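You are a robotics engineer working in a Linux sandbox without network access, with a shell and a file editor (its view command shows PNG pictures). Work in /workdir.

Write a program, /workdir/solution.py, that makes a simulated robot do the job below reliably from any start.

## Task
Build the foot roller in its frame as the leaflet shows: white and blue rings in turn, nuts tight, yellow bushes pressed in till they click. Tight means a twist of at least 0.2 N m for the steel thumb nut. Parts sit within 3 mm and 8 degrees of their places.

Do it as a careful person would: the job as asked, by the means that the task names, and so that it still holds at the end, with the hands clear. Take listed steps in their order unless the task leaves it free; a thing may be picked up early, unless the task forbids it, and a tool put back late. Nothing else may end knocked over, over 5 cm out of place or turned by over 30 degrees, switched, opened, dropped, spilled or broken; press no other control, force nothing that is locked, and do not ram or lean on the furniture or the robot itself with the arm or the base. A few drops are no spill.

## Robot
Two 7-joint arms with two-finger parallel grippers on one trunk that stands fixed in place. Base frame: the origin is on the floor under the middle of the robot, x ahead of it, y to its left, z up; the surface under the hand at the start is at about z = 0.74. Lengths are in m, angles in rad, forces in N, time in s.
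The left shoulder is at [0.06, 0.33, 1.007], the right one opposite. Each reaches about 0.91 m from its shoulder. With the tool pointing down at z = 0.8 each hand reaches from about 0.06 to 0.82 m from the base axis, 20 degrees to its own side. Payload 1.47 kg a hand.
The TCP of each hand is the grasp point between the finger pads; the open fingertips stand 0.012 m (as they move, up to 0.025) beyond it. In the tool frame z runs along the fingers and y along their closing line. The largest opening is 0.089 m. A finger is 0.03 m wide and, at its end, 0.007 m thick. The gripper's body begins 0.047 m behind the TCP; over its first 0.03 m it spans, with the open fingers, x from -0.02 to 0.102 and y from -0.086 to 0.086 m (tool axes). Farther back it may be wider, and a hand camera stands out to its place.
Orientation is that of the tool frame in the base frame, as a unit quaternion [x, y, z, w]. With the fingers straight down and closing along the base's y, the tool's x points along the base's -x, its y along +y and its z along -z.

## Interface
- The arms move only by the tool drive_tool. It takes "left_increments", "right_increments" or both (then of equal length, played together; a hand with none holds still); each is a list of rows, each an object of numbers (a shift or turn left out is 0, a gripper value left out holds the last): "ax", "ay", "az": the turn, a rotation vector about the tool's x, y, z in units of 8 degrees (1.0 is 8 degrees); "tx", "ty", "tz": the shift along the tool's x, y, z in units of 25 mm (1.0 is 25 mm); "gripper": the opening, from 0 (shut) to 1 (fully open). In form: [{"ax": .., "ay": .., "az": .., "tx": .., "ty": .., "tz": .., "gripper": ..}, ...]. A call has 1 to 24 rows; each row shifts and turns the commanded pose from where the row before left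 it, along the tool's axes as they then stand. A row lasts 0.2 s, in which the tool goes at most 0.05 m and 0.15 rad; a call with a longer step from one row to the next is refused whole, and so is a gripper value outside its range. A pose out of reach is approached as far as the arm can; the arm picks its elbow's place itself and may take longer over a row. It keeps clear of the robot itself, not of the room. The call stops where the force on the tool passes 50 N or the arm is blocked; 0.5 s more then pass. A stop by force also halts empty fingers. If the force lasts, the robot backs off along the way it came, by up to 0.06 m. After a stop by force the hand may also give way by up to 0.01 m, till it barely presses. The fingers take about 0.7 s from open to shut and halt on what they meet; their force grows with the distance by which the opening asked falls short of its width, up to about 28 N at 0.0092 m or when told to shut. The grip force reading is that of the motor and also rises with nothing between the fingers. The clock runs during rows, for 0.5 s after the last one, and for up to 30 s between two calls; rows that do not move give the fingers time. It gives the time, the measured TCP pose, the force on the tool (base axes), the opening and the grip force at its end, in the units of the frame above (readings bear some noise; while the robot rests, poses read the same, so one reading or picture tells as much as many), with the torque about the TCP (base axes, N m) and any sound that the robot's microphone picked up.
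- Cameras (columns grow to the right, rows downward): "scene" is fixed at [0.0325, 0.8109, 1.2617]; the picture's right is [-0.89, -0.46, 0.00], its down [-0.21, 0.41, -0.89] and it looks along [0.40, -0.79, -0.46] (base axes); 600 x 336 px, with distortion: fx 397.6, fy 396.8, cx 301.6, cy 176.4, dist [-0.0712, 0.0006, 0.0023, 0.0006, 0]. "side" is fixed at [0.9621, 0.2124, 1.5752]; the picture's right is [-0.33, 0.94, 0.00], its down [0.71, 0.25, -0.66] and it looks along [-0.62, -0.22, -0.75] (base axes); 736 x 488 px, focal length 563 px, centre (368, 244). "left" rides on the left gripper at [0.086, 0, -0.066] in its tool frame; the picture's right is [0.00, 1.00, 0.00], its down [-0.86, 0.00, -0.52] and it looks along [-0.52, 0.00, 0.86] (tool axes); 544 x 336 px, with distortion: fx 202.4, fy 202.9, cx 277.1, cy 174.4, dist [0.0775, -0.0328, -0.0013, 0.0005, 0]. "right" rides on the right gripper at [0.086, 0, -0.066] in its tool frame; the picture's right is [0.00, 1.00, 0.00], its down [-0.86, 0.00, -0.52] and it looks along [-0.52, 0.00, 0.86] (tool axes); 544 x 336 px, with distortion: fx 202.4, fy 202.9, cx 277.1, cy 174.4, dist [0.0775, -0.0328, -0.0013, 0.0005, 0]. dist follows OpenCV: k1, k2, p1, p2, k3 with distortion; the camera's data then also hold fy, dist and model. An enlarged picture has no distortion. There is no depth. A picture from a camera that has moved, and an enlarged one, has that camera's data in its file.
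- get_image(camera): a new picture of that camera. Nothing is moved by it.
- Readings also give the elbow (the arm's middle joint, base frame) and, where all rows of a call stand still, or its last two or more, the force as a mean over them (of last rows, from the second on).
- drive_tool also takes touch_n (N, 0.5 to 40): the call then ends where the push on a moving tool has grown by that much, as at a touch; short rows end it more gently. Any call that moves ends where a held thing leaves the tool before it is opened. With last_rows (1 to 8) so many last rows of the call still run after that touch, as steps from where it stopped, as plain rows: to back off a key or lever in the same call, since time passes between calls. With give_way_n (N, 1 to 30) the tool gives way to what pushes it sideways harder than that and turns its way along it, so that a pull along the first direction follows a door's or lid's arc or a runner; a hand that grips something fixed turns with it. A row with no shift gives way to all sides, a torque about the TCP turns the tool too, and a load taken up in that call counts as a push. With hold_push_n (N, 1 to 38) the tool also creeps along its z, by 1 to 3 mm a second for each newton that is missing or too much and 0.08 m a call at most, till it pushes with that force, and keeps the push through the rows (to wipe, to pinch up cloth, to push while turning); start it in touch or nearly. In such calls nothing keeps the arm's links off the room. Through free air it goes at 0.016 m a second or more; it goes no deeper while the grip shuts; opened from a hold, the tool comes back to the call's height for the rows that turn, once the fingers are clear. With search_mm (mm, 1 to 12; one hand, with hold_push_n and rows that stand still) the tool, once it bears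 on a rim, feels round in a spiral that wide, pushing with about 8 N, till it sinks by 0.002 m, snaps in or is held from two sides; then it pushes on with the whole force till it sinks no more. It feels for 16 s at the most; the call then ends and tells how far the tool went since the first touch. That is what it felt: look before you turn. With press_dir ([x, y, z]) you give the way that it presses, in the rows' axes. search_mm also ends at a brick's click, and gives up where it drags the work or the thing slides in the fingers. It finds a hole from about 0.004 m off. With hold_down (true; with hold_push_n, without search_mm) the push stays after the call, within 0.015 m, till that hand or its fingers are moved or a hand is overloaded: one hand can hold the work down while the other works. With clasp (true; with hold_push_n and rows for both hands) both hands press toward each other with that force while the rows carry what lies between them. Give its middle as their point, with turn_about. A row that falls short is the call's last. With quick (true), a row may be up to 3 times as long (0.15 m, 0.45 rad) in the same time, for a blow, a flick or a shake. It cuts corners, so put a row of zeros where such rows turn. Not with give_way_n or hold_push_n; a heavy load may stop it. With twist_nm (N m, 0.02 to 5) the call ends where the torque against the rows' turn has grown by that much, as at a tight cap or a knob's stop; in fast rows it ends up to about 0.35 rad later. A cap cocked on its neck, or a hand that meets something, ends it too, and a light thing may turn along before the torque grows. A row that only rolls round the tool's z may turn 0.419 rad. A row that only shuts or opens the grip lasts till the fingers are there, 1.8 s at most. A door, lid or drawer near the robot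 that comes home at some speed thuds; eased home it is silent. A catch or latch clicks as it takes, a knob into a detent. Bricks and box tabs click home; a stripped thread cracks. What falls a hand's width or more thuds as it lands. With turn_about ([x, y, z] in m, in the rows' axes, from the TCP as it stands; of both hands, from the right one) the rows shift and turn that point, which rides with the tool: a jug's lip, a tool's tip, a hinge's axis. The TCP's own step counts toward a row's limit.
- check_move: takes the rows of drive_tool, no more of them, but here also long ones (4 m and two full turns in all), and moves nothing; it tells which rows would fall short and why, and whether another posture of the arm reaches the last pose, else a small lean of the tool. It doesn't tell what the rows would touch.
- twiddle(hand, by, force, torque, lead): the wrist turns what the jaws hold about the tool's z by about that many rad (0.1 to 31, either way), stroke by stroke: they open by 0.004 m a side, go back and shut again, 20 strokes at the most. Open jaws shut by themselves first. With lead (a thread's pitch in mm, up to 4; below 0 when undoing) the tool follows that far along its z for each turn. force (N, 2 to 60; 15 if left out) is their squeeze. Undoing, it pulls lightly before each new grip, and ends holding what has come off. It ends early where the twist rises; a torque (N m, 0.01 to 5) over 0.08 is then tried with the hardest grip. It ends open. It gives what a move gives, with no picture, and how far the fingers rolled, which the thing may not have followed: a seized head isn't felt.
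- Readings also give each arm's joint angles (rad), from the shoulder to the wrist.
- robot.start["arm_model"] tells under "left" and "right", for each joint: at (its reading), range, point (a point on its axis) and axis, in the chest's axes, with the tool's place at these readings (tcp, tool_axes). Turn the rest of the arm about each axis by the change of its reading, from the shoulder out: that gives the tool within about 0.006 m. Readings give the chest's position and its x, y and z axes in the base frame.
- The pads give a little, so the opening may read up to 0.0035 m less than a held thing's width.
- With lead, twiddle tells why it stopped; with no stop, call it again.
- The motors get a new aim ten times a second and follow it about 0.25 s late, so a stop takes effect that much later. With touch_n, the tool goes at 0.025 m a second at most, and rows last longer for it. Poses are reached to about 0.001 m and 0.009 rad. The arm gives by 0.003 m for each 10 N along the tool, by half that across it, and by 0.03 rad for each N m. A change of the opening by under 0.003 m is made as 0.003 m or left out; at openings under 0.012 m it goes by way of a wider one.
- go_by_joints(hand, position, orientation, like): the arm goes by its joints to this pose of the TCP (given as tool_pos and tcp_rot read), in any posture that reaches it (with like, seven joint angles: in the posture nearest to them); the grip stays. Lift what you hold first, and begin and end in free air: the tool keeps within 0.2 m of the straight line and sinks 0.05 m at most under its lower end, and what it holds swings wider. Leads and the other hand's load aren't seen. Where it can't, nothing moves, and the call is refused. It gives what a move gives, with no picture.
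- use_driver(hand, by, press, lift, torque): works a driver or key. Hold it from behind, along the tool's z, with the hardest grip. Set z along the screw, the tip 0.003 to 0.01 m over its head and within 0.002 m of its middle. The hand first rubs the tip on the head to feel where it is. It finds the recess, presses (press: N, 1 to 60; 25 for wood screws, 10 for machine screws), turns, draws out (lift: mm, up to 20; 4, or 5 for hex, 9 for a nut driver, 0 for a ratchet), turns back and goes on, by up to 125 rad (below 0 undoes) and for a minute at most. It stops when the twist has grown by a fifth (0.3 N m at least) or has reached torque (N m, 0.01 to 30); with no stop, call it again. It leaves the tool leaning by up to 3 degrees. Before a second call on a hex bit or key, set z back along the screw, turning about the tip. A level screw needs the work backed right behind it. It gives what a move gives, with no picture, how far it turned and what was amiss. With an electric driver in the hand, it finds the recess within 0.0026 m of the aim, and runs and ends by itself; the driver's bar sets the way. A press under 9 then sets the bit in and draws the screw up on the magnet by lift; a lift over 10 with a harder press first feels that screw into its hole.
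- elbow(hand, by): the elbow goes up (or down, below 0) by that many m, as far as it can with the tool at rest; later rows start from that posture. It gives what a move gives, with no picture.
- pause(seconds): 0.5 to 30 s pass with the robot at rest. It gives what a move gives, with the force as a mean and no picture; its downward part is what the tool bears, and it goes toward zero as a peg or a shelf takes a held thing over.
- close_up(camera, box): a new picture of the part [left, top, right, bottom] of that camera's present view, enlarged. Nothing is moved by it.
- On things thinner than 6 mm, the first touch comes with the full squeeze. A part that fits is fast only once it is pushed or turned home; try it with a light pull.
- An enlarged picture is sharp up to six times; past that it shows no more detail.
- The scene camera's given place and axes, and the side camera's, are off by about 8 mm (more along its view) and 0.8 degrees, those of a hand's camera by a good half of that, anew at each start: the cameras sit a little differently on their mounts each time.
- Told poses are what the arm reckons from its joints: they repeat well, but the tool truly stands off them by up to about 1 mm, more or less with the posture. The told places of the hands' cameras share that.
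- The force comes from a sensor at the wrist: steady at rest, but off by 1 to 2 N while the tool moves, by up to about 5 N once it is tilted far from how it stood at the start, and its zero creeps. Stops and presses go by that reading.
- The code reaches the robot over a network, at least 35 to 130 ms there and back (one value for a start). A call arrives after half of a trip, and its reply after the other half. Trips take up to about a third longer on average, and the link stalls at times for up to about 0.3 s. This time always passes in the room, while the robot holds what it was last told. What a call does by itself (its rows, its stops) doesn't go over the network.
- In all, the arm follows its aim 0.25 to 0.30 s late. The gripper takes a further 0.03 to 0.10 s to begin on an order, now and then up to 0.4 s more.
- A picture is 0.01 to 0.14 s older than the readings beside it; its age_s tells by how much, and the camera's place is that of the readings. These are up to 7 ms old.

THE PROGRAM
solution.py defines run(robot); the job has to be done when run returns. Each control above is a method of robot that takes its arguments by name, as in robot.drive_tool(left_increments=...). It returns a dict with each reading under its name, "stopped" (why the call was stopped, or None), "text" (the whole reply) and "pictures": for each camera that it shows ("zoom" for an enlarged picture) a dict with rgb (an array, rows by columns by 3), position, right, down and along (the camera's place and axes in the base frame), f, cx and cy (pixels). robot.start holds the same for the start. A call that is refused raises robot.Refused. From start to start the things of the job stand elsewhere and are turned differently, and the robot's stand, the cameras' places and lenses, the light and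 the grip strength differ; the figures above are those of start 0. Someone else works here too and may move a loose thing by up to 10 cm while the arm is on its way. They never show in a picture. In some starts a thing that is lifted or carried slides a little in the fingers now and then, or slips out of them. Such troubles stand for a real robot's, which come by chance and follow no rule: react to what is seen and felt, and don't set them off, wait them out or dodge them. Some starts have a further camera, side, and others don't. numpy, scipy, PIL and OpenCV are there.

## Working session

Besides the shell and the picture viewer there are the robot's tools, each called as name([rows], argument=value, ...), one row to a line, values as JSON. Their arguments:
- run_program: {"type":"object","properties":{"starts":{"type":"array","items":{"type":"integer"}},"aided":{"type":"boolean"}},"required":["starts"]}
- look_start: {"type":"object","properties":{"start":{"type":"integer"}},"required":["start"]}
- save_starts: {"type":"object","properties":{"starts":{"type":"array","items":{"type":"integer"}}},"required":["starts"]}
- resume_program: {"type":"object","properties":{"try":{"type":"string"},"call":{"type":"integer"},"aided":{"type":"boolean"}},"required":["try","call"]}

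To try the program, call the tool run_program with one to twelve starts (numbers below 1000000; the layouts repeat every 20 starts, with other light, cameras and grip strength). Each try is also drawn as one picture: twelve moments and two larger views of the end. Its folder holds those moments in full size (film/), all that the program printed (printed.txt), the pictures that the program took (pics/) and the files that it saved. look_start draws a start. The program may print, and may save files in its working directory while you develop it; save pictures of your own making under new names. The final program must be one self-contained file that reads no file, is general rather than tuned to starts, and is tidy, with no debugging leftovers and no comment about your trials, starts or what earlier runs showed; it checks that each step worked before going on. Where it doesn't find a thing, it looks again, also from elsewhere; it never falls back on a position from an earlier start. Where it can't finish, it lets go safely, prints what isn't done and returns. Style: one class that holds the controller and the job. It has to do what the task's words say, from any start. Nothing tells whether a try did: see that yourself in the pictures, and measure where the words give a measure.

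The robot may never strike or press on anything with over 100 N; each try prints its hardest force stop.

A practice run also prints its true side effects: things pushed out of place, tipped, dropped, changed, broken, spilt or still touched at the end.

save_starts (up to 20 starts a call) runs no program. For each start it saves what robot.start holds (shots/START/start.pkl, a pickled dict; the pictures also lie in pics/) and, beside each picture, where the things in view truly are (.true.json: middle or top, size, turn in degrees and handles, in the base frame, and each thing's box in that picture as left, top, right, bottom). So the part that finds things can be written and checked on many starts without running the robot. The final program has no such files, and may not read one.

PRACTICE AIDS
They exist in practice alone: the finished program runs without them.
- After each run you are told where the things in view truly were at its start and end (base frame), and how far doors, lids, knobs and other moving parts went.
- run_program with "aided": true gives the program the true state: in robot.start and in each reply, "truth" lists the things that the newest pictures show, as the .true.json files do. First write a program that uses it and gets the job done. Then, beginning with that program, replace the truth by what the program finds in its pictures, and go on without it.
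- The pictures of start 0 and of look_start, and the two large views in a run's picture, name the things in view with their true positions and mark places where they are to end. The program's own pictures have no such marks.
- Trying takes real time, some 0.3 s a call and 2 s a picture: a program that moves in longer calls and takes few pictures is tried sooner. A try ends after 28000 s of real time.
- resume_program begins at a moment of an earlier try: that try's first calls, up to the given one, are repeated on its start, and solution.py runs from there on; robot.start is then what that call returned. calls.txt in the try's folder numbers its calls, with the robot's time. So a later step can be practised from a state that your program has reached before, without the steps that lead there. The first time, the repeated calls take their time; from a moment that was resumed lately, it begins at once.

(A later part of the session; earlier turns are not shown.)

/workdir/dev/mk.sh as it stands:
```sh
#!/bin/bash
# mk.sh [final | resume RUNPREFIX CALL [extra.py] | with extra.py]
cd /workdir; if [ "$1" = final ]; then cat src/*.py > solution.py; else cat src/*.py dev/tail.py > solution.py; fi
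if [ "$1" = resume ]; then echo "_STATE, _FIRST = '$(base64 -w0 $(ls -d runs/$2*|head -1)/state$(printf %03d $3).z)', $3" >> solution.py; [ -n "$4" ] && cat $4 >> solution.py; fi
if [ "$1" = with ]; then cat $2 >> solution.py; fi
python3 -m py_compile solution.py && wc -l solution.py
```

run_program(starts=[153,154,155,156,157,158,159,160,161,162,163,164])

```text
start 153: the program ran to its end; ended at 1016 s after 399 calls; force stops 0; side effects: none; picture: runs/045_start153/film.png
truly, at the start (base frame, m): hexagon shaft middle [0.425, 0.035, 0.815], turned -90.0 degrees; knobbed ring middle [0.424, 0.341, 0.749], turned 101.0 degrees; ribbed ring middle [0.491, -0.172, 0.749], turned -15.0 degrees; knobbed ring middle [0.524, 0.156, 0.749], turned 144.0 degrees; ribbed ring middle [0.69, -0.048, 0.749], turned 169.0 degrees; knobbed ring middle [0.631, 0.185, 0.749], turned -21.0 degrees; hexagon shaft middle [0.425, -0.035, 0.815], turned -90.0 degrees; ribbed ring middle [0.648, -0.31, 0.749], turned 29.0 degrees; knobbed ring middle [0.672, 0.028, 0.749], turned -57.0 degrees; ribbed ring middle [0.58, -0.172, 0.749], turned -47.0 degrees; knobbed ring middle [0.399, 0.154, 0.749], turned -103.0 degrees; ribbed ring middle [0.526, -0.362, 0.749], turned 120.0 degrees; side plate middle [0.701, 0.316, 0.745], turned 135.0 degrees; flanged bush middle [0.645, -0.188, 0.748], turned -54.0 degrees; steel thumb nut middle [0.465, -0.243, 0.747], turned 77.0 degrees; flanged bush middle [0.46, -0.335, 0.748], turned 111.0 degrees
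truly, at the end (base frame, m): hexagon shaft middle [0.555, 0.03, 0.823], turned -90.0 degrees; knobbed ring middle [0.555, 0.031, 0.853], turned 60.0 degrees; ribbed ring middle [0.555, -0.029, 0.817], turned -60.0 degrees; knobbed ring middle [0.555, 0.03, 0.817], turned 179.0 degrees; ribbed ring middle [0.555, -0.03, 0.781], turned 179.0 degrees; knobbed ring middle [0.555, -0.029, 0.799], turned -61.0 degrees; hexagon shaft middle [0.555, -0.03, 0.823], turned -90.0 degrees; ribbed ring middle [0.555, 0.03, 0.835], turned 59.0 degrees; knobbed ring middle [0.555, 0.03, 0.781], turned -58.0 degrees; ribbed ring middle [0.555, 0.03, 0.799], turned -58.0 degrees; knobbed ring middle [0.555, -0.029, 0.835], turned -120.0 degrees; ribbed ring middle [0.555, -0.029, 0.853], turned -180.0 degrees; side plate middle [0.555, 0.0, 0.869], turned 90.0 degrees; flanged bush middle [0.555, 0.03, 0.877], turned -11.0 degrees; steel thumb nut middle [0.555, -0.075, 0.882], turned 109.0 degrees; flanged bush middle [0.555, -0.03, 0.877], turned 171.0 degrees
fitted 17 calls 399

start 154: the program ran to its end; ended at 1278 s after 515 calls; force stops 0; side effects: none; picture: runs/045_start154/film.png
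truly, at the start (base frame, m): hexagon shaft middle [0.375, -0.065, 0.815], turned -90.0 degrees; knobbed ring middle [0.523, 0.238, 0.749], turned 158.0 degrees; ribbed ring middle [0.363, -0.554, 0.749], turned 2.0 degrees; knobbed ring middle [0.685, 0.175, 0.749], turned 21.0 degrees; ribbed ring middle [0.574, -0.374, 0.749], turned -162.0 degrees; knobbed ring middle [0.422, 0.047, 0.749], turned 165.0 degrees; hexagon shaft middle [0.375, -0.135, 0.815], turned -90.0 degrees; ribbed ring middle [0.498, -0.345, 0.749], turned 148.0 degrees; knobbed ring middle [0.596, 0.057, 0.749], turned -3.0 degrees; ribbed ring middle [0.343, -0.29, 0.749], turned 60.0 degrees; knobbed ring middle [0.434, 0.34, 0.749], turned -64.0 degrees; ribbed ring middle [0.559, -0.236, 0.749], turned 71.0 degrees; side plate middle [0.342, 0.197, 0.745], turned -92.0 degrees; flanged bush middle [0.569, -0.033, 0.748], turned -144.0 degrees; steel thumb nut middle [0.621, -0.256, 0.747], turned 15.0 degrees; flanged bush middle [0.398, -0.42, 0.748], turned 25.0 degrees
truly, at the end (base frame, m): hexagon shaft middle [0.505, -0.07, 0.823], turned -90.0 degrees; knobbed ring middle [0.505, -0.13, 0.835], turned 120.0 degrees; ribbed ring middle [0.505, -0.13, 0.853], turned 60.0 degrees; knobbed ring middle [0.505, -0.07, 0.817], turned 59.0 degrees; ribbed ring middle [0.505, -0.069, 0.835], turned -121.0 degrees; knobbed ring middle [0.505, -0.07, 0.781], turned 179.0 degrees; hexagon shaft middle [0.505, -0.13, 0.823], turned -90.0 degrees; ribbed ring middle [0.505, -0.07, 0.799], turned 179.0 degrees; knobbed ring middle [0.505, -0.13, 0.799], turned 0.0 degrees; ribbed ring middle [0.505, -0.13, 0.817], turned 60.0 degrees; knobbed ring middle [0.506, -0.07, 0.853], turned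 -120.0 degrees; ribbed ring middle [0.505, -0.13, 0.781], turned 176.0 degrees; side plate middle [0.506, -0.099, 0.869], turned -90.0 degrees; flanged bush middle [0.506, -0.069, 0.877], turned 78.0 degrees; steel thumb nut middle [0.505, -0.024, 0.882], turned 22.0 degrees; flanged bush middle [0.506, -0.129, 0.877], turned 100.0 degrees
Trying again: the thumb nut has slipped out of the fingers.
Trying again: the thumb nut has slipped out of the fingers.
Trying again: the yellow bush has slipped out of the fingers.
fitted 17 calls 515

start 155: the program ran to its end; ended at 1025 s after 375 calls; force stops 0; side effects: none; picture: runs/045_start155/film.png
truly, at the start (base frame, m): hexagon shaft middle [0.375, 0.135, 0.815], turned -90.0 degrees; knobbed ring middle [0.366, 0.289, 0.749], turned 59.0 degrees; ribbed ring middle [0.459, -0.075, 0.749], turned 60.0 degrees; knobbed ring middle [0.573, 0.309, 0.749], turned -38.0 degrees; ribbed ring middle [0.431, -0.358, 0.749], turned -29.0 degrees; knobbed ring middle [0.529, 0.395, 0.749], turned -149.0 degrees; hexagon shaft middle [0.375, 0.065, 0.815], turned -90.0 degrees; ribbed ring middle [0.368, -0.127, 0.749], turned -65.0 degrees; knobbed ring middle [0.462, 0.303, 0.749], turned -179.0 degrees; ribbed ring middle [0.457, -0.23, 0.749], turned 105.0 degrees; knobbed ring middle [0.639, 0.446, 0.749], turned 138.0 degrees; ribbed ring middle [0.604, -0.001, 0.749], turned 97.0 degrees; side plate middle [0.403, 0.436, 0.745], turned 94.0 degrees; flanged bush middle [0.583, 0.197, 0.748], turned -32.0 degrees; steel thumb nut middle [0.588, -0.09, 0.747], turned 77.0 degrees; flanged bush middle [0.372, 0.224, 0.748], turned 4.0 degrees
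truly, at the end (base frame, m): hexagon shaft middle [0.505, 0.13, 0.823], turned -90.0 degrees; knobbed ring middle [0.505, 0.13, 0.817], turned 60.0 degrees; ribbed ring middle [0.505, 0.13, 0.799], turned 0.0 degrees; knobbed ring middle [0.505, 0.07, 0.799], turned -60.0 degrees; ribbed ring middle [0.505, 0.07, 0.853], turned 0.0 degrees; knobbed ring middle [0.505, 0.07, 0.835], turned -180.0 degrees; hexagon shaft middle [0.505, 0.07, 0.823], turned -90.0 degrees; ribbed ring middle [0.505, 0.07, 0.817], turned -60.0 degrees; knobbed ring middle [0.505, 0.13, 0.781], turned -176.0 degrees; ribbed ring middle [0.505, 0.13, 0.835], turned 120.0 degrees; knobbed ring middle [0.505, 0.13, 0.853], turned 60.0 degrees; ribbed ring middle [0.505, 0.07, 0.781], turned 120.0 degrees; side plate middle [0.505, 0.1, 0.869], turned 90.0 degrees; flanged bush middle [0.505, 0.13, 0.877], turned -105.0 degrees; steel thumb nut middle [0.505, 0.024, 0.882], turned 88.0 degrees; flanged bush middle [0.505, 0.07, 0.877], turned -41.0 degrees
fitted 17 calls 375

start 156: the program ran to its end; ended at 1098 s after 389 calls; force stops 0; side effects: none; picture: runs/045_start156/film.png
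truly, at the start (base frame, m): hexagon shaft middle [0.325, -0.015, 0.815], turned -90.0 degrees; knobbed ring middle [0.545, -0.025, 0.749], turned -87.0 degrees; ribbed ring middle [0.548, 0.095, 0.749], turned 120.0 degrees; knobbed ring middle [0.566, 0.19, 0.749], turned 89.0 degrees; ribbed ring middle [0.397, -0.201, 0.749], turned 127.0 degrees; knobbed ring middle [0.534, 0.374, 0.749], turned -62.0 degrees; hexagon shaft middle [0.325, -0.085, 0.815], turned -90.0 degrees; ribbed ring middle [0.425, -0.294, 0.749], turned 29.0 degrees; knobbed ring middle [0.69, 0.278, 0.749], turned -179.0 degrees; ribbed ring middle [0.349, -0.481, 0.749], turned 80.0 degrees; knobbed ring middle [0.32, 0.22, 0.749], turned -166.0 degrees; ribbed ring middle [0.541, -0.32, 0.749], turned -147.0 degrees; side plate middle [0.444, 0.165, 0.745], turned -81.0 degrees; flanged bush middle [0.312, -0.178, 0.748], turned 21.0 degrees; steel thumb nut middle [0.521, -0.2, 0.747], turned -179.0 degrees; flanged bush middle [0.376, -0.005, 0.748], turned -69.0 degrees
truly, at the end (base frame, m): hexagon shaft middle [0.455, -0.02, 0.823], turned -90.0 degrees; knobbed ring middle [0.455, -0.02, 0.781], turned -60.0 degrees; ribbed ring middle [0.455, -0.02, 0.799], turned 120.0 degrees; knobbed ring middle [0.455, -0.08, 0.799], turned 60.0 degrees; ribbed ring middle [0.455, -0.08, 0.781], turned -60.0 degrees; knobbed ring middle [0.455, -0.02, 0.853], turned -120.0 degrees; hexagon shaft middle [0.455, -0.08, 0.823], turned -90.0 degrees; ribbed ring middle [0.455, -0.08, 0.817], turned 60.0 degrees; knobbed ring middle [0.455, -0.08, 0.835], turned 180.0 degrees; ribbed ring middle [0.455, -0.08, 0.853], turned 120.0 degrees; knobbed ring middle [0.455, -0.02, 0.817],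 turned 180.0 degrees; ribbed ring middle [0.455, -0.02, 0.835], turned -121.0 degrees; side plate middle [0.456, -0.05, 0.869], turned -90.0 degrees; flanged bush middle [0.456, -0.08, 0.877], turned 50.0 degrees; steel thumb nut middle [0.455, 0.026, 0.882], turned -129.0 degrees; flanged bush middle [0.456, -0.02, 0.877], turned -83.0 degrees
fitted 17 calls 389

start 157: the program ran to its end; ended at 1138 s after 453 calls; force stops 0; side effects: none; picture: runs/045_start157/film.png
truly, at the start (base frame, m): hexagon shaft middle [0.475, -0.015, 0.815], turned -90.0 degrees; knobbed ring middle [0.567, 0.32, 0.749], turned -13.0 degrees; ribbed ring middle [0.736, 0.044, 0.749], turned 56.0 degrees; knobbed ring middle [0.633, 0.099, 0.749], turned 96.0 degrees; ribbed ring middle [0.605, -0.488, 0.749], turned -80.0 degrees; knobbed ring middle [0.729, 0.136, 0.749], turned -47.0 degrees; hexagon shaft middle [0.475, -0.085, 0.815], turned -90.0 degrees; ribbed ring middle [0.757, -0.328, 0.749], turned -176.0 degrees; knobbed ring middle [0.796, 0.301, 0.749], turned -155.0 degrees; ribbed ring middle [0.728, -0.209, 0.749], turned -140.0 degrees; knobbed ring middle [0.657, 0.408, 0.749], turned -45.0 degrees; ribbed ring middle [0.571, -0.354, 0.749], turned -126.0 degrees; side plate middle [0.508, 0.16, 0.745], turned -55.0 degrees; flanged bush middle [0.428, -0.167, 0.748], turned 32.0 degrees; steel thumb nut middle [0.613, -0.252, 0.747], turned -23.0 degrees; flanged bush middle [0.586, -0.183, 0.748], turned -173.0 degrees
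truly, at the end (base frame, m): hexagon shaft middle [0.605, -0.019, 0.823], turned -90.0 degrees; knobbed ring middle [0.605, -0.019, 0.817], turned -60.0 degrees; ribbed ring middle [0.605, -0.08, 0.781], turned 63.0 degrees; knobbed ring middle [0.605, -0.019, 0.781], turned 120.0 degrees; ribbed ring middle [0.605, -0.079, 0.853], turned -58.0 degrees; knobbed ring middle [0.605, -0.08, 0.799], turned -57.0 degrees; hexagon shaft middle [0.605, -0.079, 0.823], turned -88.0 degrees; ribbed ring middle [0.605, -0.019, 0.835], turned 180.0 degrees; knobbed ring middle [0.605, -0.079, 0.835], turned -178.0 degrees; ribbed ring middle [0.605, -0.019, 0.799], turned -120.0 degrees; knobbed ring middle [0.605, -0.019, 0.853], turned 0.0 degrees; ribbed ring middle [0.605, -0.079, 0.817], turned -117.0 degrees; side plate middle [0.605, -0.049, 0.869], turned -90.0 degrees; flanged bush middle [0.605, -0.079, 0.877], turned 79.0 degrees; steel thumb nut middle [0.605, 0.027, 0.882], turned 1.0 degrees; flanged bush middle [0.605, -0.019, 0.877], turned -111.0 degrees
fitted 17 calls 453

start 158: the program ran to its end; ended at 1224 s after 480 calls; force stops 0; side effects: none; picture: runs/045_start158/film.png
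truly, at the start (base frame, m): hexagon shaft middle [0.425, 0.085, 0.815], turned -90.0 degrees; knobbed ring middle [0.498, 0.43, 0.749], turned -122.0 degrees; ribbed ring middle [0.606, 0.227, 0.749], turned -147.0 degrees; knobbed ring middle [0.435, 0.271, 0.749], turned -171.0 degrees; ribbed ring middle [0.38, -0.074, 0.749], turned -141.0 degrees; knobbed ring middle [0.551, 0.327, 0.749], turned -119.0 degrees; hexagon shaft middle [0.425, 0.015, 0.815], turned -90.0 degrees; ribbed ring middle [0.481, -0.229, 0.749], turned 159.0 degrees; knobbed ring middle [0.464, 0.176, 0.749], turned 178.0 degrees; ribbed ring middle [0.555, -0.276, 0.749], turned 104.0 degrees; knobbed ring middle [0.616, 0.422, 0.749], turned -126.0 degrees; ribbed ring middle [0.446, -0.345, 0.749], turned 99.0 degrees; side plate middle [0.383, 0.411, 0.745], turned -70.0 degrees; flanged bush middle [0.472, -0.15, 0.748], turned 83.0 degrees; steel thumb nut middle [0.672, -0.266, 0.747], turned 71.0 degrees; flanged bush middle [0.475, -0.074, 0.748], turned 110.0 degrees
truly, at the end (base frame, m): hexagon shaft middle [0.555, 0.081, 0.823], turned -90.0 degrees; knobbed ring middle [0.555, 0.081, 0.853], turned 180.0 degrees; ribbed ring middle [0.555, 0.021, 0.781], turned 179.0 degrees; knobbed ring middle [0.555, 0.021, 0.799], turned 179.0 degrees; ribbed ring middle [0.555, 0.081, 0.799], turned -120.0 degrees; knobbed ring middle [0.555, 0.081, 0.817], turned 180.0 degrees; hexagon shaft middle [0.555, 0.021, 0.823], turned -91.0 degrees; ribbed ring middle [0.555, 0.02, 0.817], turned 178.0 degrees; knobbed ring middle [0.555, 0.081, 0.781], turned 180.0 degrees; ribbed ring middle [0.555, 0.081, 0.835], turned 120.0 degrees; knobbed ring middle [0.555, 0.021, 0.835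], turned 178.0 degrees; ribbed ring middle [0.555, 0.021, 0.853], turned 119.0 degrees; side plate middle [0.555, 0.051, 0.869], turned -90.0 degrees; flanged bush middle [0.555, 0.021, 0.877], turned 125.0 degrees; steel thumb nut middle [0.555, 0.127, 0.882], turned 55.0 degrees; flanged bush middle [0.555, 0.081, 0.877], turned -158.0 degrees
Trying again: the top plate has slipped out of the fingers.
Trying again: the thumb nut has slipped out of the fingers.
fitted 17 calls 480

start 159: the program ran to its end; ended at 1095 s after 426 calls; force stops 0; side effects: none; picture: runs/045_start159/film.png
truly, at the start (base frame, m): hexagon shaft middle [0.375, -0.015, 0.815], turned -90.0 degrees; knobbed ring middle [0.526, 0.251, 0.749], turned -124.0 degrees; ribbed ring middle [0.586, -0.188, 0.749], turned -114.0 degrees; knobbed ring middle [0.484, 0.343, 0.749], turned -128.0 degrees; ribbed ring middle [0.49, -0.213, 0.749], turned -177.0 degrees; knobbed ring middle [0.664, 0.282, 0.749], turned 149.0 degrees; hexagon shaft middle [0.375, -0.085, 0.815], turned -90.0 degrees; ribbed ring middle [0.391, -0.548, 0.749], turned -168.0 degrees; knobbed ring middle [0.623, -0.049, 0.749], turned -9.0 degrees; ribbed ring middle [0.435, -0.006, 0.749], turned -128.0 degrees; knobbed ring middle [0.432, 0.115, 0.749], turned -112.0 degrees; ribbed ring middle [0.347, -0.28, 0.749], turned -57.0 degrees; side plate middle [0.326, 0.242, 0.745], turned 95.0 degrees; flanged bush middle [0.439, -0.366, 0.748], turned 148.0 degrees; steel thumb nut middle [0.373, -0.345, 0.747], turned -34.0 degrees; flanged bush middle [0.374, -0.186, 0.748], turned -156.0 degrees
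truly, at the end (base frame, m): hexagon shaft middle [0.506, -0.02, 0.823], turned -90.0 degrees; knobbed ring middle [0.506, -0.019, 0.817], turned -120.0 degrees; ribbed ring middle [0.506, -0.079, 0.781], turned -120.0 degrees; knobbed ring middle [0.505, -0.02, 0.853], turned 180.0 degrees; ribbed ring middle [0.506, -0.02, 0.799], turned 120.0 degrees; knobbed ring middle [0.506, -0.08, 0.835], turned 120.0 degrees; hexagon shaft middle [0.506, -0.08, 0.823], turned -91.0 degrees; ribbed ring middle [0.506, -0.079, 0.853], turned -120.0 degrees; knobbed ring middle [0.505, -0.02, 0.781], turned 2.0 degrees; ribbed ring middle [0.506, -0.08, 0.817], turned -120.0 degrees; knobbed ring middle [0.506, -0.079, 0.799], turned -60.0 degrees; ribbed ring middle [0.505, -0.02, 0.835], turned -1.0 degrees; side plate middle [0.506, -0.05, 0.869], turned 90.0 degrees; flanged bush middle [0.506, -0.08, 0.877], turned -153.0 degrees; steel thumb nut middle [0.505, 0.026, 0.882], turned 9.0 degrees; flanged bush middle [0.506, -0.02, 0.877], turned -125.0 degrees
Trying again: the blue ring has slipped out of the fingers.
Trying again: the blue ring is no longer where it was.
fitted 17 calls 426

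start 160: the program ran to its end; ended at 1032 s after 391 calls; force stops 0; side effects: none; picture: runs/045_start160/film.png
truly, at the start (base frame, m): hexagon shaft middle [0.275, -0.015, 0.815], turned -90.0 degrees; knobbed ring middle [0.488, -0.132, 0.749], turned -122.0 degrees; ribbed ring middle [0.243, -0.406, 0.749], turned -174.0 degrees; knobbed ring middle [0.508, 0.088, 0.749], turned 133.0 degrees; ribbed ring middle [0.204, -0.029, 0.749], turned -101.0 degrees; knobbed ring middle [0.531, 0.363, 0.749], turned 121.0 degrees; hexagon shaft middle [0.275, -0.085, 0.815], turned -90.0 degrees; ribbed ring middle [0.307, -0.364, 0.749], turned 50.0 degrees; knobbed ring middle [0.247, 0.103, 0.749], turned 70.0 degrees; ribbed ring middle [0.442, -0.216, 0.749], turned -68.0 degrees; knobbed ring middle [0.527, 0.181, 0.749], turned 70.0 degrees; ribbed ring middle [0.296, -0.216, 0.749], turned -44.0 degrees; side plate middle [0.356, 0.314, 0.745], turned -97.0 degrees; flanged bush middle [0.415, 0.149, 0.748], turned 54.0 degrees; steel thumb nut middle [0.525, -0.267, 0.747], turned -94.0 degrees; flanged bush middle [0.384, -0.241, 0.748], turned -35.0 degrees
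truly, at the end (base frame, m): hexagon shaft middle [0.405, -0.02, 0.823], turned -91.0 degrees; knobbed ring middle [0.405, -0.02, 0.781], turned -122.0 degrees; ribbed ring middle [0.405, -0.08, 0.853], turned -121.0 degrees; knobbed ring middle [0.406, -0.08, 0.799], turned 60.0 degrees; ribbed ring middle [0.405, -0.08, 0.817], turned -61.0 degrees; knobbed ring middle [0.405, -0.02, 0.853], turned 60.0 degrees; hexagon shaft middle [0.405, -0.08, 0.823], turned -91.0 degrees; ribbed ring middle [0.405, -0.02, 0.835], turned 58.0 degrees; knobbed ring middle [0.405, -0.02, 0.817], turned 58.0 degrees; ribbed ring middle [0.406, -0.08, 0.781], turned -60.0 degrees; knobbed ring middle [0.405, -0.08, 0.835], turned 59.0 degrees; ribbed ring middle [0.405, -0.02, 0.799], turned -62.0 degrees; side plate middle [0.405, -0.05, 0.869], turned -90.0 degrees; flanged bush middle [0.405, -0.08, 0.877], turned 24.0 degrees; steel thumb nut middle [0.405, 0.026, 0.882], turned 19.0 degrees; flanged bush middle [0.405, -0.02, 0.877], turned 11.0 degrees
fitted 17 calls 391

start 161: the program ran to its end; ended at 1071 s after 395 calls; force stops 0; side effects: none; picture: runs/045_start161/film.png
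truly, at the start (base frame, m): hexagon shaft middle [0.425, -0.015, 0.815], turned -90.0 degrees; knobbed ring middle [0.581, 0.125, 0.749], turned -110.0 degrees; ribbed ring middle [0.651, -0.196, 0.749], turned -52.0 degrees; knobbed ring middle [0.483, 0.097, 0.749], turned -82.0 degrees; ribbed ring middle [0.444, -0.146, 0.749], turned 55.0 degrees; knobbed ring middle [0.771, 0.285, 0.749], turned -81.0 degrees; hexagon shaft middle [0.425, -0.085, 0.815], turned -90.0 degrees; ribbed ring middle [0.602, -0.29, 0.749], turned -154.0 degrees; knobbed ring middle [0.665, 0.041, 0.749], turned -130.0 degrees; ribbed ring middle [0.62, -0.036, 0.749], turned 81.0 degrees; knobbed ring middle [0.683, 0.281, 0.749], turned -135.0 degrees; ribbed ring middle [0.458, -0.26, 0.749], turned -21.0 degrees; side plate middle [0.399, 0.249, 0.745], turned 93.0 degrees; flanged bush middle [0.387, -0.37, 0.748], turned -115.0 degrees; steel thumb nut middle [0.536, -0.238, 0.747], turned -161.0 degrees; flanged bush middle [0.482, -0.356, 0.748], turned -21.0 degrees
truly, at the end (base frame, m): hexagon shaft middle [0.555, -0.02, 0.823], turned -90.0 degrees; knobbed ring middle [0.555, -0.02, 0.817], turned -120.0 degrees; ribbed ring middle [0.556, -0.079, 0.817], turned -60.0 degrees; knobbed ring middle [0.555, -0.08, 0.799], turned -59.0 degrees; ribbed ring middle [0.555, -0.02, 0.799], turned 0.0 degrees; knobbed ring middle [0.556, -0.02, 0.853], turned -120.0 degrees; hexagon shaft middle [0.556, -0.08, 0.823], turned -90.0 degrees; ribbed ring middle [0.556, -0.08, 0.853], turned -120.0 degrees; knobbed ring middle [0.555, -0.02, 0.781], turned -121.0 degrees; ribbed ring middle [0.555, -0.08, 0.781], turned -179.0 degrees; knobbed ring middle [0.556, -0.08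, 0.835], turned 180.0 degrees; ribbed ring middle [0.556, -0.02, 0.835], turned -1.0 degrees; side plate middle [0.556, -0.049, 0.869], turned 90.0 degrees; flanged bush middle [0.556, -0.079, 0.877], turned -40.0 degrees; steel thumb nut middle [0.555, 0.027, 0.882], turned -146.0 degrees; flanged bush middle [0.556, -0.019, 0.877], turned 38.0 degrees
fitted 17 calls 395

start 162: the program ran to its end; ended at 1298 s after 487 calls; force stops 0; side effects: none; picture: runs/045_start162/film.png
truly, at the start (base frame, m): hexagon shaft middle [0.325, 0.035, 0.815], turned -90.0 degrees; knobbed ring middle [0.529, 0.19, 0.749], turned -100.0 degrees; ribbed ring middle [0.34, -0.148, 0.749], turned 154.0 degrees; knobbed ring middle [0.459, 0.275, 0.749], turned 13.0 degrees; ribbed ring middle [0.545, 0.013, 0.749], turned -158.0 degrees; knobbed ring middle [0.613, 0.288, 0.749], turned -166.0 degrees; hexagon shaft middle [0.325, -0.035, 0.815], turned -90.0 degrees; ribbed ring middle [0.542, -0.062, 0.749], turned -83.0 degrees; knobbed ring middle [0.445, 0.162, 0.749], turned 61.0 degrees; ribbed ring middle [0.459, -0.167, 0.749], turned -46.0 degrees; knobbed ring middle [0.444, 0.504, 0.749], turned 3.0 degrees; ribbed ring middle [0.3, -0.356, 0.749], turned 24.0 degrees; side plate middle [0.308, 0.298, 0.745], turned 66.0 degrees; flanged bush middle [0.272, -0.288, 0.748], turned -103.0 degrees; steel thumb nut middle [0.377, -0.083, 0.747], turned 179.0 degrees; flanged bush middle [0.591, -0.293, 0.748], turned -41.0 degrees
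truly, at the end (base frame, m): hexagon shaft middle [0.455, 0.03, 0.823], turned -90.0 degrees; knobbed ring middle [0.455, -0.03, 0.799], turned -120.0 degrees; ribbed ring middle [0.455, 0.03, 0.835], turned 180.0 degrees; knobbed ring middle [0.455, 0.03, 0.817], turned 1.0 degrees; ribbed ring middle [0.455, -0.03, 0.781], turned 180.0 degrees; knobbed ring middle [0.455, -0.03, 0.835], turned 180.0 degrees; hexagon shaft middle [0.455, -0.03, 0.823], turned -90.0 degrees; ribbed ring middle [0.455, 0.03, 0.799], turned -59.0 degrees; knobbed ring middle [0.455, 0.03, 0.781], turned 61.0 degrees; ribbed ring middle [0.455, -0.03, 0.817], turned 2.0 degrees; knobbed ring middle [0.455, 0.03, 0.853], turned -60.0 degrees; ribbed ring middle [0.455, -0.03, 0.853], turned 60.0 degrees; side plate middle [0.456, 0.0, 0.869], turned 90.0 degrees; flanged bush middle [0.456, -0.03, 0.877], turned -85.0 degrees; steel thumb nut middle [0.455, 0.076, 0.882], turned -177.0 degrees; flanged bush middle [0.456, 0.03, 0.877], turned 18.0 degrees
Trying again: the white ring has slipped out of the fingers.
Trying again: the blue ring has slipped out of the fingers.
Trying again: the thumb nut is no longer where it was.
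fitted 17 calls 487

start 163: the program ran to its end; ended at 1063 s after 422 calls; force stops 0; side effects: none; picture: runs/045_start163/film.png
truly, at the start (base frame, m): hexagon shaft middle [0.375, 0.135, 0.815], turned -90.0 degrees; knobbed ring middle [0.519, 0.286, 0.749], turned -94.0 degrees; ribbed ring middle [0.424, 0.155, 0.749], turned -94.0 degrees; knobbed ring middle [0.44, 0.249, 0.749], turned 54.0 degrees; ribbed ring middle [0.565, -0.049, 0.749], turned 101.0 degrees; knobbed ring middle [0.5, 0.564, 0.749], turned -35.0 degrees; hexagon shaft middle [0.375, 0.065, 0.815], turned -90.0 degrees; ribbed ring middle [0.496, -0.261, 0.749], turned -60.0 degrees; knobbed ring middle [0.369, 0.478, 0.749], turned -21.0 degrees; ribbed ring middle [0.38, -0.289, 0.749], turned 64.0 degrees; knobbed ring middle [0.61, 0.449, 0.749], turned 178.0 degrees; ribbed ring middle [0.493, -0.125, 0.749], turned -105.0 degrees; side plate middle [0.358, 0.287, 0.745], turned 93.0 degrees; flanged bush middle [0.615, -0.101, 0.748], turned -98.0 degrees; steel thumb nut middle [0.47, -0.039, 0.747], turned 105.0 degrees; flanged bush middle [0.417, -0.211, 0.748], turned -110.0 degrees
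truly, at the end (base frame, m): hexagon shaft middle [0.505, 0.131, 0.823], turned -90.0 degrees; knobbed ring middle [0.506, 0.071, 0.799], turned -119.0 degrees; ribbed ring middle [0.506, 0.071, 0.781], turned 1.0 degrees; knobbed ring middle [0.505, 0.13, 0.781], turned 0.0 degrees; ribbed ring middle [0.505, 0.13, 0.799], turned 60.0 degrees; knobbed ring middle [0.505, 0.131, 0.853], turned -120.0 degrees; hexagon shaft middle [0.505, 0.071, 0.823], turned -90.0 degrees; ribbed ring middle [0.505, 0.131, 0.835], turned -61.0 degrees; knobbed ring middle [0.505, 0.071, 0.835], turned -60.0 degrees; ribbed ring middle [0.506, 0.071, 0.853], turned 60.0 degrees; knobbed ring middle [0.505, 0.13, 0.817], turned 120.0 degrees; ribbed ring middle [0.506, 0.07, 0.817], turned -120.0 degrees; side plate middle [0.505, 0.101, 0.869], turned 90.0 degrees; flanged bush middle [0.505, 0.131, 0.877], turned -55.0 degrees; steel thumb nut middle [0.505, 0.176, 0.882], turned 112.0 degrees; flanged bush middle [0.505, 0.071, 0.877], turned -64.0 degrees
Trying again: the white ring is no longer where it was.
Trying again: the thumb nut did not come tight: it turns freely.
Trying again: the thumb nut did not come tight: it turns freely.
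fitted 17 calls 422

start 164: the program ran to its end; ended at 1159 s after 446 calls; force stops 0; side effects: none; picture: runs/045_start164/film.png
truly, at the start (base frame, m): hexagon shaft middle [0.375, -0.015, 0.815], turned -90.0 degrees; knobbed ring middle [0.638, 0.01, 0.749], turned -90.0 degrees; ribbed ring middle [0.514, -0.258, 0.749], turned 24.0 degrees; knobbed ring middle [0.555, 0.336, 0.749], turned -135.0 degrees; ribbed ring middle [0.382, -0.49, 0.749], turned 122.0 degrees; knobbed ring middle [0.4, 0.107, 0.749], turned 121.0 degrees; hexagon shaft middle [0.375, -0.085, 0.815], turned -90.0 degrees; ribbed ring middle [0.653, -0.113, 0.749], turned 136.0 degrees; knobbed ring middle [0.437, -0.102, 0.749], turned -83.0 degrees; ribbed ring middle [0.53, -0.352, 0.749], turned -82.0 degrees; knobbed ring middle [0.74, 0.121, 0.749], turned -38.0 degrees; ribbed ring middle [0.576, -0.165, 0.749], turned -143.0 degrees; side plate middle [0.457, 0.283, 0.745], turned -84.0 degrees; flanged bush middle [0.313, 0.045, 0.748], turned 104.0 degrees; steel thumb nut middle [0.304, -0.099, 0.747], turned 173.0 degrees; flanged bush middle [0.571, -0.074, 0.748], turned 65.0 degrees
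truly, at the end (base frame, m): hexagon shaft middle [0.505, -0.02, 0.823], turned -90.0 degrees; knobbed ring middle [0.505, -0.08, 0.799], turned -60.0 degrees; ribbed ring middle [0.505, -0.08, 0.817], turned 60.0 degrees; knobbed ring middle [0.505, -0.02, 0.853], turned 179.0 degrees; ribbed ring middle [0.505, -0.08, 0.853], turned 179.0 degrees; knobbed ring middle [0.505, -0.02, 0.817], turned 121.0 degrees; hexagon shaft middle [0.505, -0.08, 0.823], turned -90.0 degrees; ribbed ring middle [0.505, -0.02, 0.799], turned 120.0 degrees; knobbed ring middle [0.505, -0.02, 0.781], turned -60.0 degrees; ribbed ring middle [0.505, -0.02, 0.835], turned -61.0 degrees; knobbed ring middle [0.505, -0.08, 0.835], turned -60.0 degrees; ribbed ring middle [0.505, -0.08, 0.781], turned -60.0 degrees; side plate middle [0.505, -0.05, 0.869], turned -90.0 degrees; flanged bush middle [0.504, -0.08, 0.877], turned 84.0 degrees; steel thumb nut middle [0.505, 0.026, 0.882], turned 160.0 degrees; flanged bush middle [0.505, -0.02, 0.877], turned 149.0 degrees
Trying again: the blue ring has slipped out of the fingers.
fitted 17 calls 446
```

```bash
cd /workdir; sed -n '/^ADD 13/,/^ADD 15/p' runs/045_start163/log.txt | grep "twidd\|TROUBLE\|fit\|touch_n\|search" | cut -c1-260 | sed -e "s/{'hand': '\(right\|left\)', 'by': 31, 'force': 15, 'torque': 0.35, 'lead': 1.0}//" -e 's/q\[[^]]*\]//'; grep -h "cal \|settle_frame" runs/045_start163/log.txt | cut -c1-120
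```

```text
 fit73 locate nut 1.00 d[0.5, 1.4, 0.2, 0.0, 0.0, 8.4] at[470.5, -38.6, 755.2]
 fit74 close_on nut 1.00 d[-0.8, -0.4, 0.0, 0.0, 0.0, -0.0] at[470.5, -37.7, 755.2]
  #302 drive r t568 r7 {'touch_n': 6} p[461.6, -53.9, 768.9] F[0.9, 0.5, 2.0] M[0.03, 0.0, -0.04] g38.8  
  #306 drive r t576 r12 {'touch_n': 3} p[523.5, -100.8, 769.4] F[-0.3, 0.4, -0.2] M[-0.01, 0.0, -0.02] g27.5  stopped in row 12 (right hand): the force on the tool changed by as much as was asked; the commanded pose now li
 fit75 locate nut 1.00 d[0.9, -0.0, 0.1, 0.0, 0.0, -9.5] at[530.9, -84.0, 755.1]
 fit76 close_on nut 1.00 d[0.2, -0.2, -0.3, 0.0, 0.0, 0.0] at[530.6, -84.1, 754.7]
  #315 drive r t589 r7 {'touch_n': 6} p[530.5, -84.1, 768.5] F[-0.1, 0.0, -0.6] M[-0.01, 0.01, 0.01] g38.8  
 fit77 check_held nut 0.97 d[0.1, 0.0, 0.3, 1.0, 0.0, -0.2] at[504.2, 177.4, 914.0]
  #321 drive r t601 r9 {'touch_n': 10} p[504.9, 177.2, 909.3] F[-0.7, 0.0, 0.0] M[0.01, -0.01, -0.01] g27.5  stopped in row 9 (right hand): the force on the tool changed by as much as was asked; the commanded pose now lies
  #322 twidd r t666 r0  p[504.3, 177.1, 904.5] F[-0.1, 0.5, 0.0] M[-0.07, 0.02, 0.01] g40.8  fingers rolled: 19.199 | strokes: 7
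  #323 twidd r t726 r0  p[504.5, 178.1, 900.9] F[-0.3, 0.3, 0.1] M[-0.04, -0.01, 0.01] g40.8  fingers rolled: 15.708 | strokes: 6
TROUBLE Trying again: the thumb nut did not come tight: it turns freely.
 fit78 on_spindle nut 0.97 d[0.3, -0.2, -0.3, -0.0, 0.1, -4.5] at[504.4, 177.0, 890.1]
 fit79 close_on nut 0.94 d[-0.4, -0.2, 0.1, -0.0, -0.0, -0.1] at[504.1, 177.4, 890.1]
  #334 drive r t742 r7 {'touch_n': 6} p[503.8, 178.0, 903.6] F[-0.1, 0.6, 0.2] M[-0.08, 0.03, 0.02] g38.8  
  #336 drive r t744 r1 {'touch_n': 10} p[504.0, 178.0, 903.9] F[0.2, 1.1, 3.8] M[-0.02, 0.09, -0.01] g27.5  
  #337 twidd r t770 r0  p[504.1, 177.0, 903.1] F[-0.2, 0.0, 0.1] M[0.01, 0.0, 0.02] g41.1  fingers rolled: 4.014 | strokes: 4 | stopped: the twist at the 
 fit80 on_spindle nut 0.82 d[-0.1, 0.8, -0.0, -0.4, 0.1, -3.0] at[505.4, 177.4, 890.4]
 fit81 locate nut 1.00 d[0.5, 1.1, 0.2, 0.0, 0.0, -5.8] at[354.5, -18.9, 755.2]
 fit82 close_on nut 0.99 d[0.3, -0.4, -0.6, 0.0, 0.0, 0.0] at[354.0, -19.0, 754.6]
  #347 drive r t784 r7 {'touch_n': 6} p[354.1, -19.1, 769.0] F[-0.3, 0.1, 0.1] M[0.0, -0.01, 0.02] g39.1  
 fit83 check_held nut 0.98 d[-0.7, -0.3, 0.0, 0.8, 0.1, -0.2] at[504.5, 26.0, 912.8]
  #354 drive r t797 r9 {'touch_n': 10} p[506.5, 25.0, 919.8] F[-0.9, -1.0, 0.7] M[0.12, -0.02, 0.04] g27.2  stopped in row 7 (right hand): the force on the tool changed by as much as was asked; the commanded pose now lies 
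  #355 drive r t814 r2 {'hold_push_n': 10, 'search_mm': 4} p[501.2, 24.0, 908.2] F[2.1, 3.8, 6.7] M[0.07, -0.03, 0.04] g27.2  the right tool went since the first touch: [-0.0038, -0.0011, -0.0014]
  #356 twidd r t879 r0  p[505.1, 25.0, 905.5] F[-0.4, 0.2, -0.1] M[-0.01, -0.02, 0.04] g40.8  fingers rolled: 19.897 | strokes: 7
  #357 twidd r t940 r0  p[504.0, 24.9, 901.4] F[0.1, -0.2, 0.2] M[0.04, 0.06, 0.04] g40.8  fingers rolled: 15.359 | strokes: 6
TROUBLE Trying again: the thumb nut did not come tight: it turns freely.
 fit84 on_spindle nut 0.95 d[0.8, -0.2, 0.1, 0.2, -0.1, -1.1] at[504.8, 24.5, 890.5]
 fit85 close_on nut 0.94 d[-0.3, -0.6, -0.5, 0.0, 0.0, 0.1] at[504.2, 24.8, 890.0]
  #368 drive r t957 r7 {'touch_n': 6} p[503.8, 24.6, 903.7] F[-0.1, -0.2, 0.3] M[0.04, 0.02, 0.04] g38.8  
  #370 drive r t959 r1 {'touch_n': 10} p[504.9, 25.0, 903.6] F[-1.9, -3.1, 4.7] M[0.01, 0.08, 0.01] g27.5  
  #371 twidd r t976 r0  p[504.8, 24.5, 903.0] F[0.0, -0.2, 0.7] M[0.05, 0.03, 0.04] g41.1  fingers rolled: 2.897 | strokes: 3 | stopped: the twist at the 
 fit86 on_spindle nut 0.94 d[0.2, 0.1, -0.7, -0.0, 0.1, 11.0] at[505.0, 25.1, 889.7]
 fit9 settle_frame frame 1.00 d[0.0, 0.1, -0.2, 0.0, 0.0, -0.0] at[504.8, 101.3, 754.4]
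 cal right [-0.1, -1.5, -8.3, 0.0, 0.0, 0.1] [504.8, 101.3, 754.4, 0.0, 0.0, 0.1]
 fit18 settle_frame frame 1.00 d[-0.2, -0.1, 0.1, 0.0, 0.0, 0.0] at[505.1, 100.9, 752.5]
 cal left [1.6, 0.9, 2.3, -0.1, 0.2, 0.4] [505.1, 100.9, 752.5, 0.0, 0.0, -0.0]
```

```bash
cd /workdir && dev/mk.sh final && python3 dev/unused.py; awk 'length>120' solution.py | head; wc -l solution.py; grep -n "open(\|pickle\|truth\|savez\|imwrite" solution.py | head; ls runs | tail -5
```

```text
1583 solution.py
once: ['__init__', 'run']
undefined: set()
self?: set()
nodoc: ['turn_of', 'yaw_of', 'tilt_of', 'wrap', 'unit', 'circle', 'rectangle', 'hexagon_hole', 'blue_outline', 'white_outline', 'nut_outline', 'bush_outline', 'plate_outline', 'shaft_outline', 'run', 'outline', '__init__', 'frame', 'bench_z', 'reading', 'shoulder', 'grip', 'told_camera', 'placed', 'matched', 'misfits', 'solution', 'misfits', 'nearest']
1583 solution.py
045_start160
045_start161
045_start162
045_start163
045_start164
```

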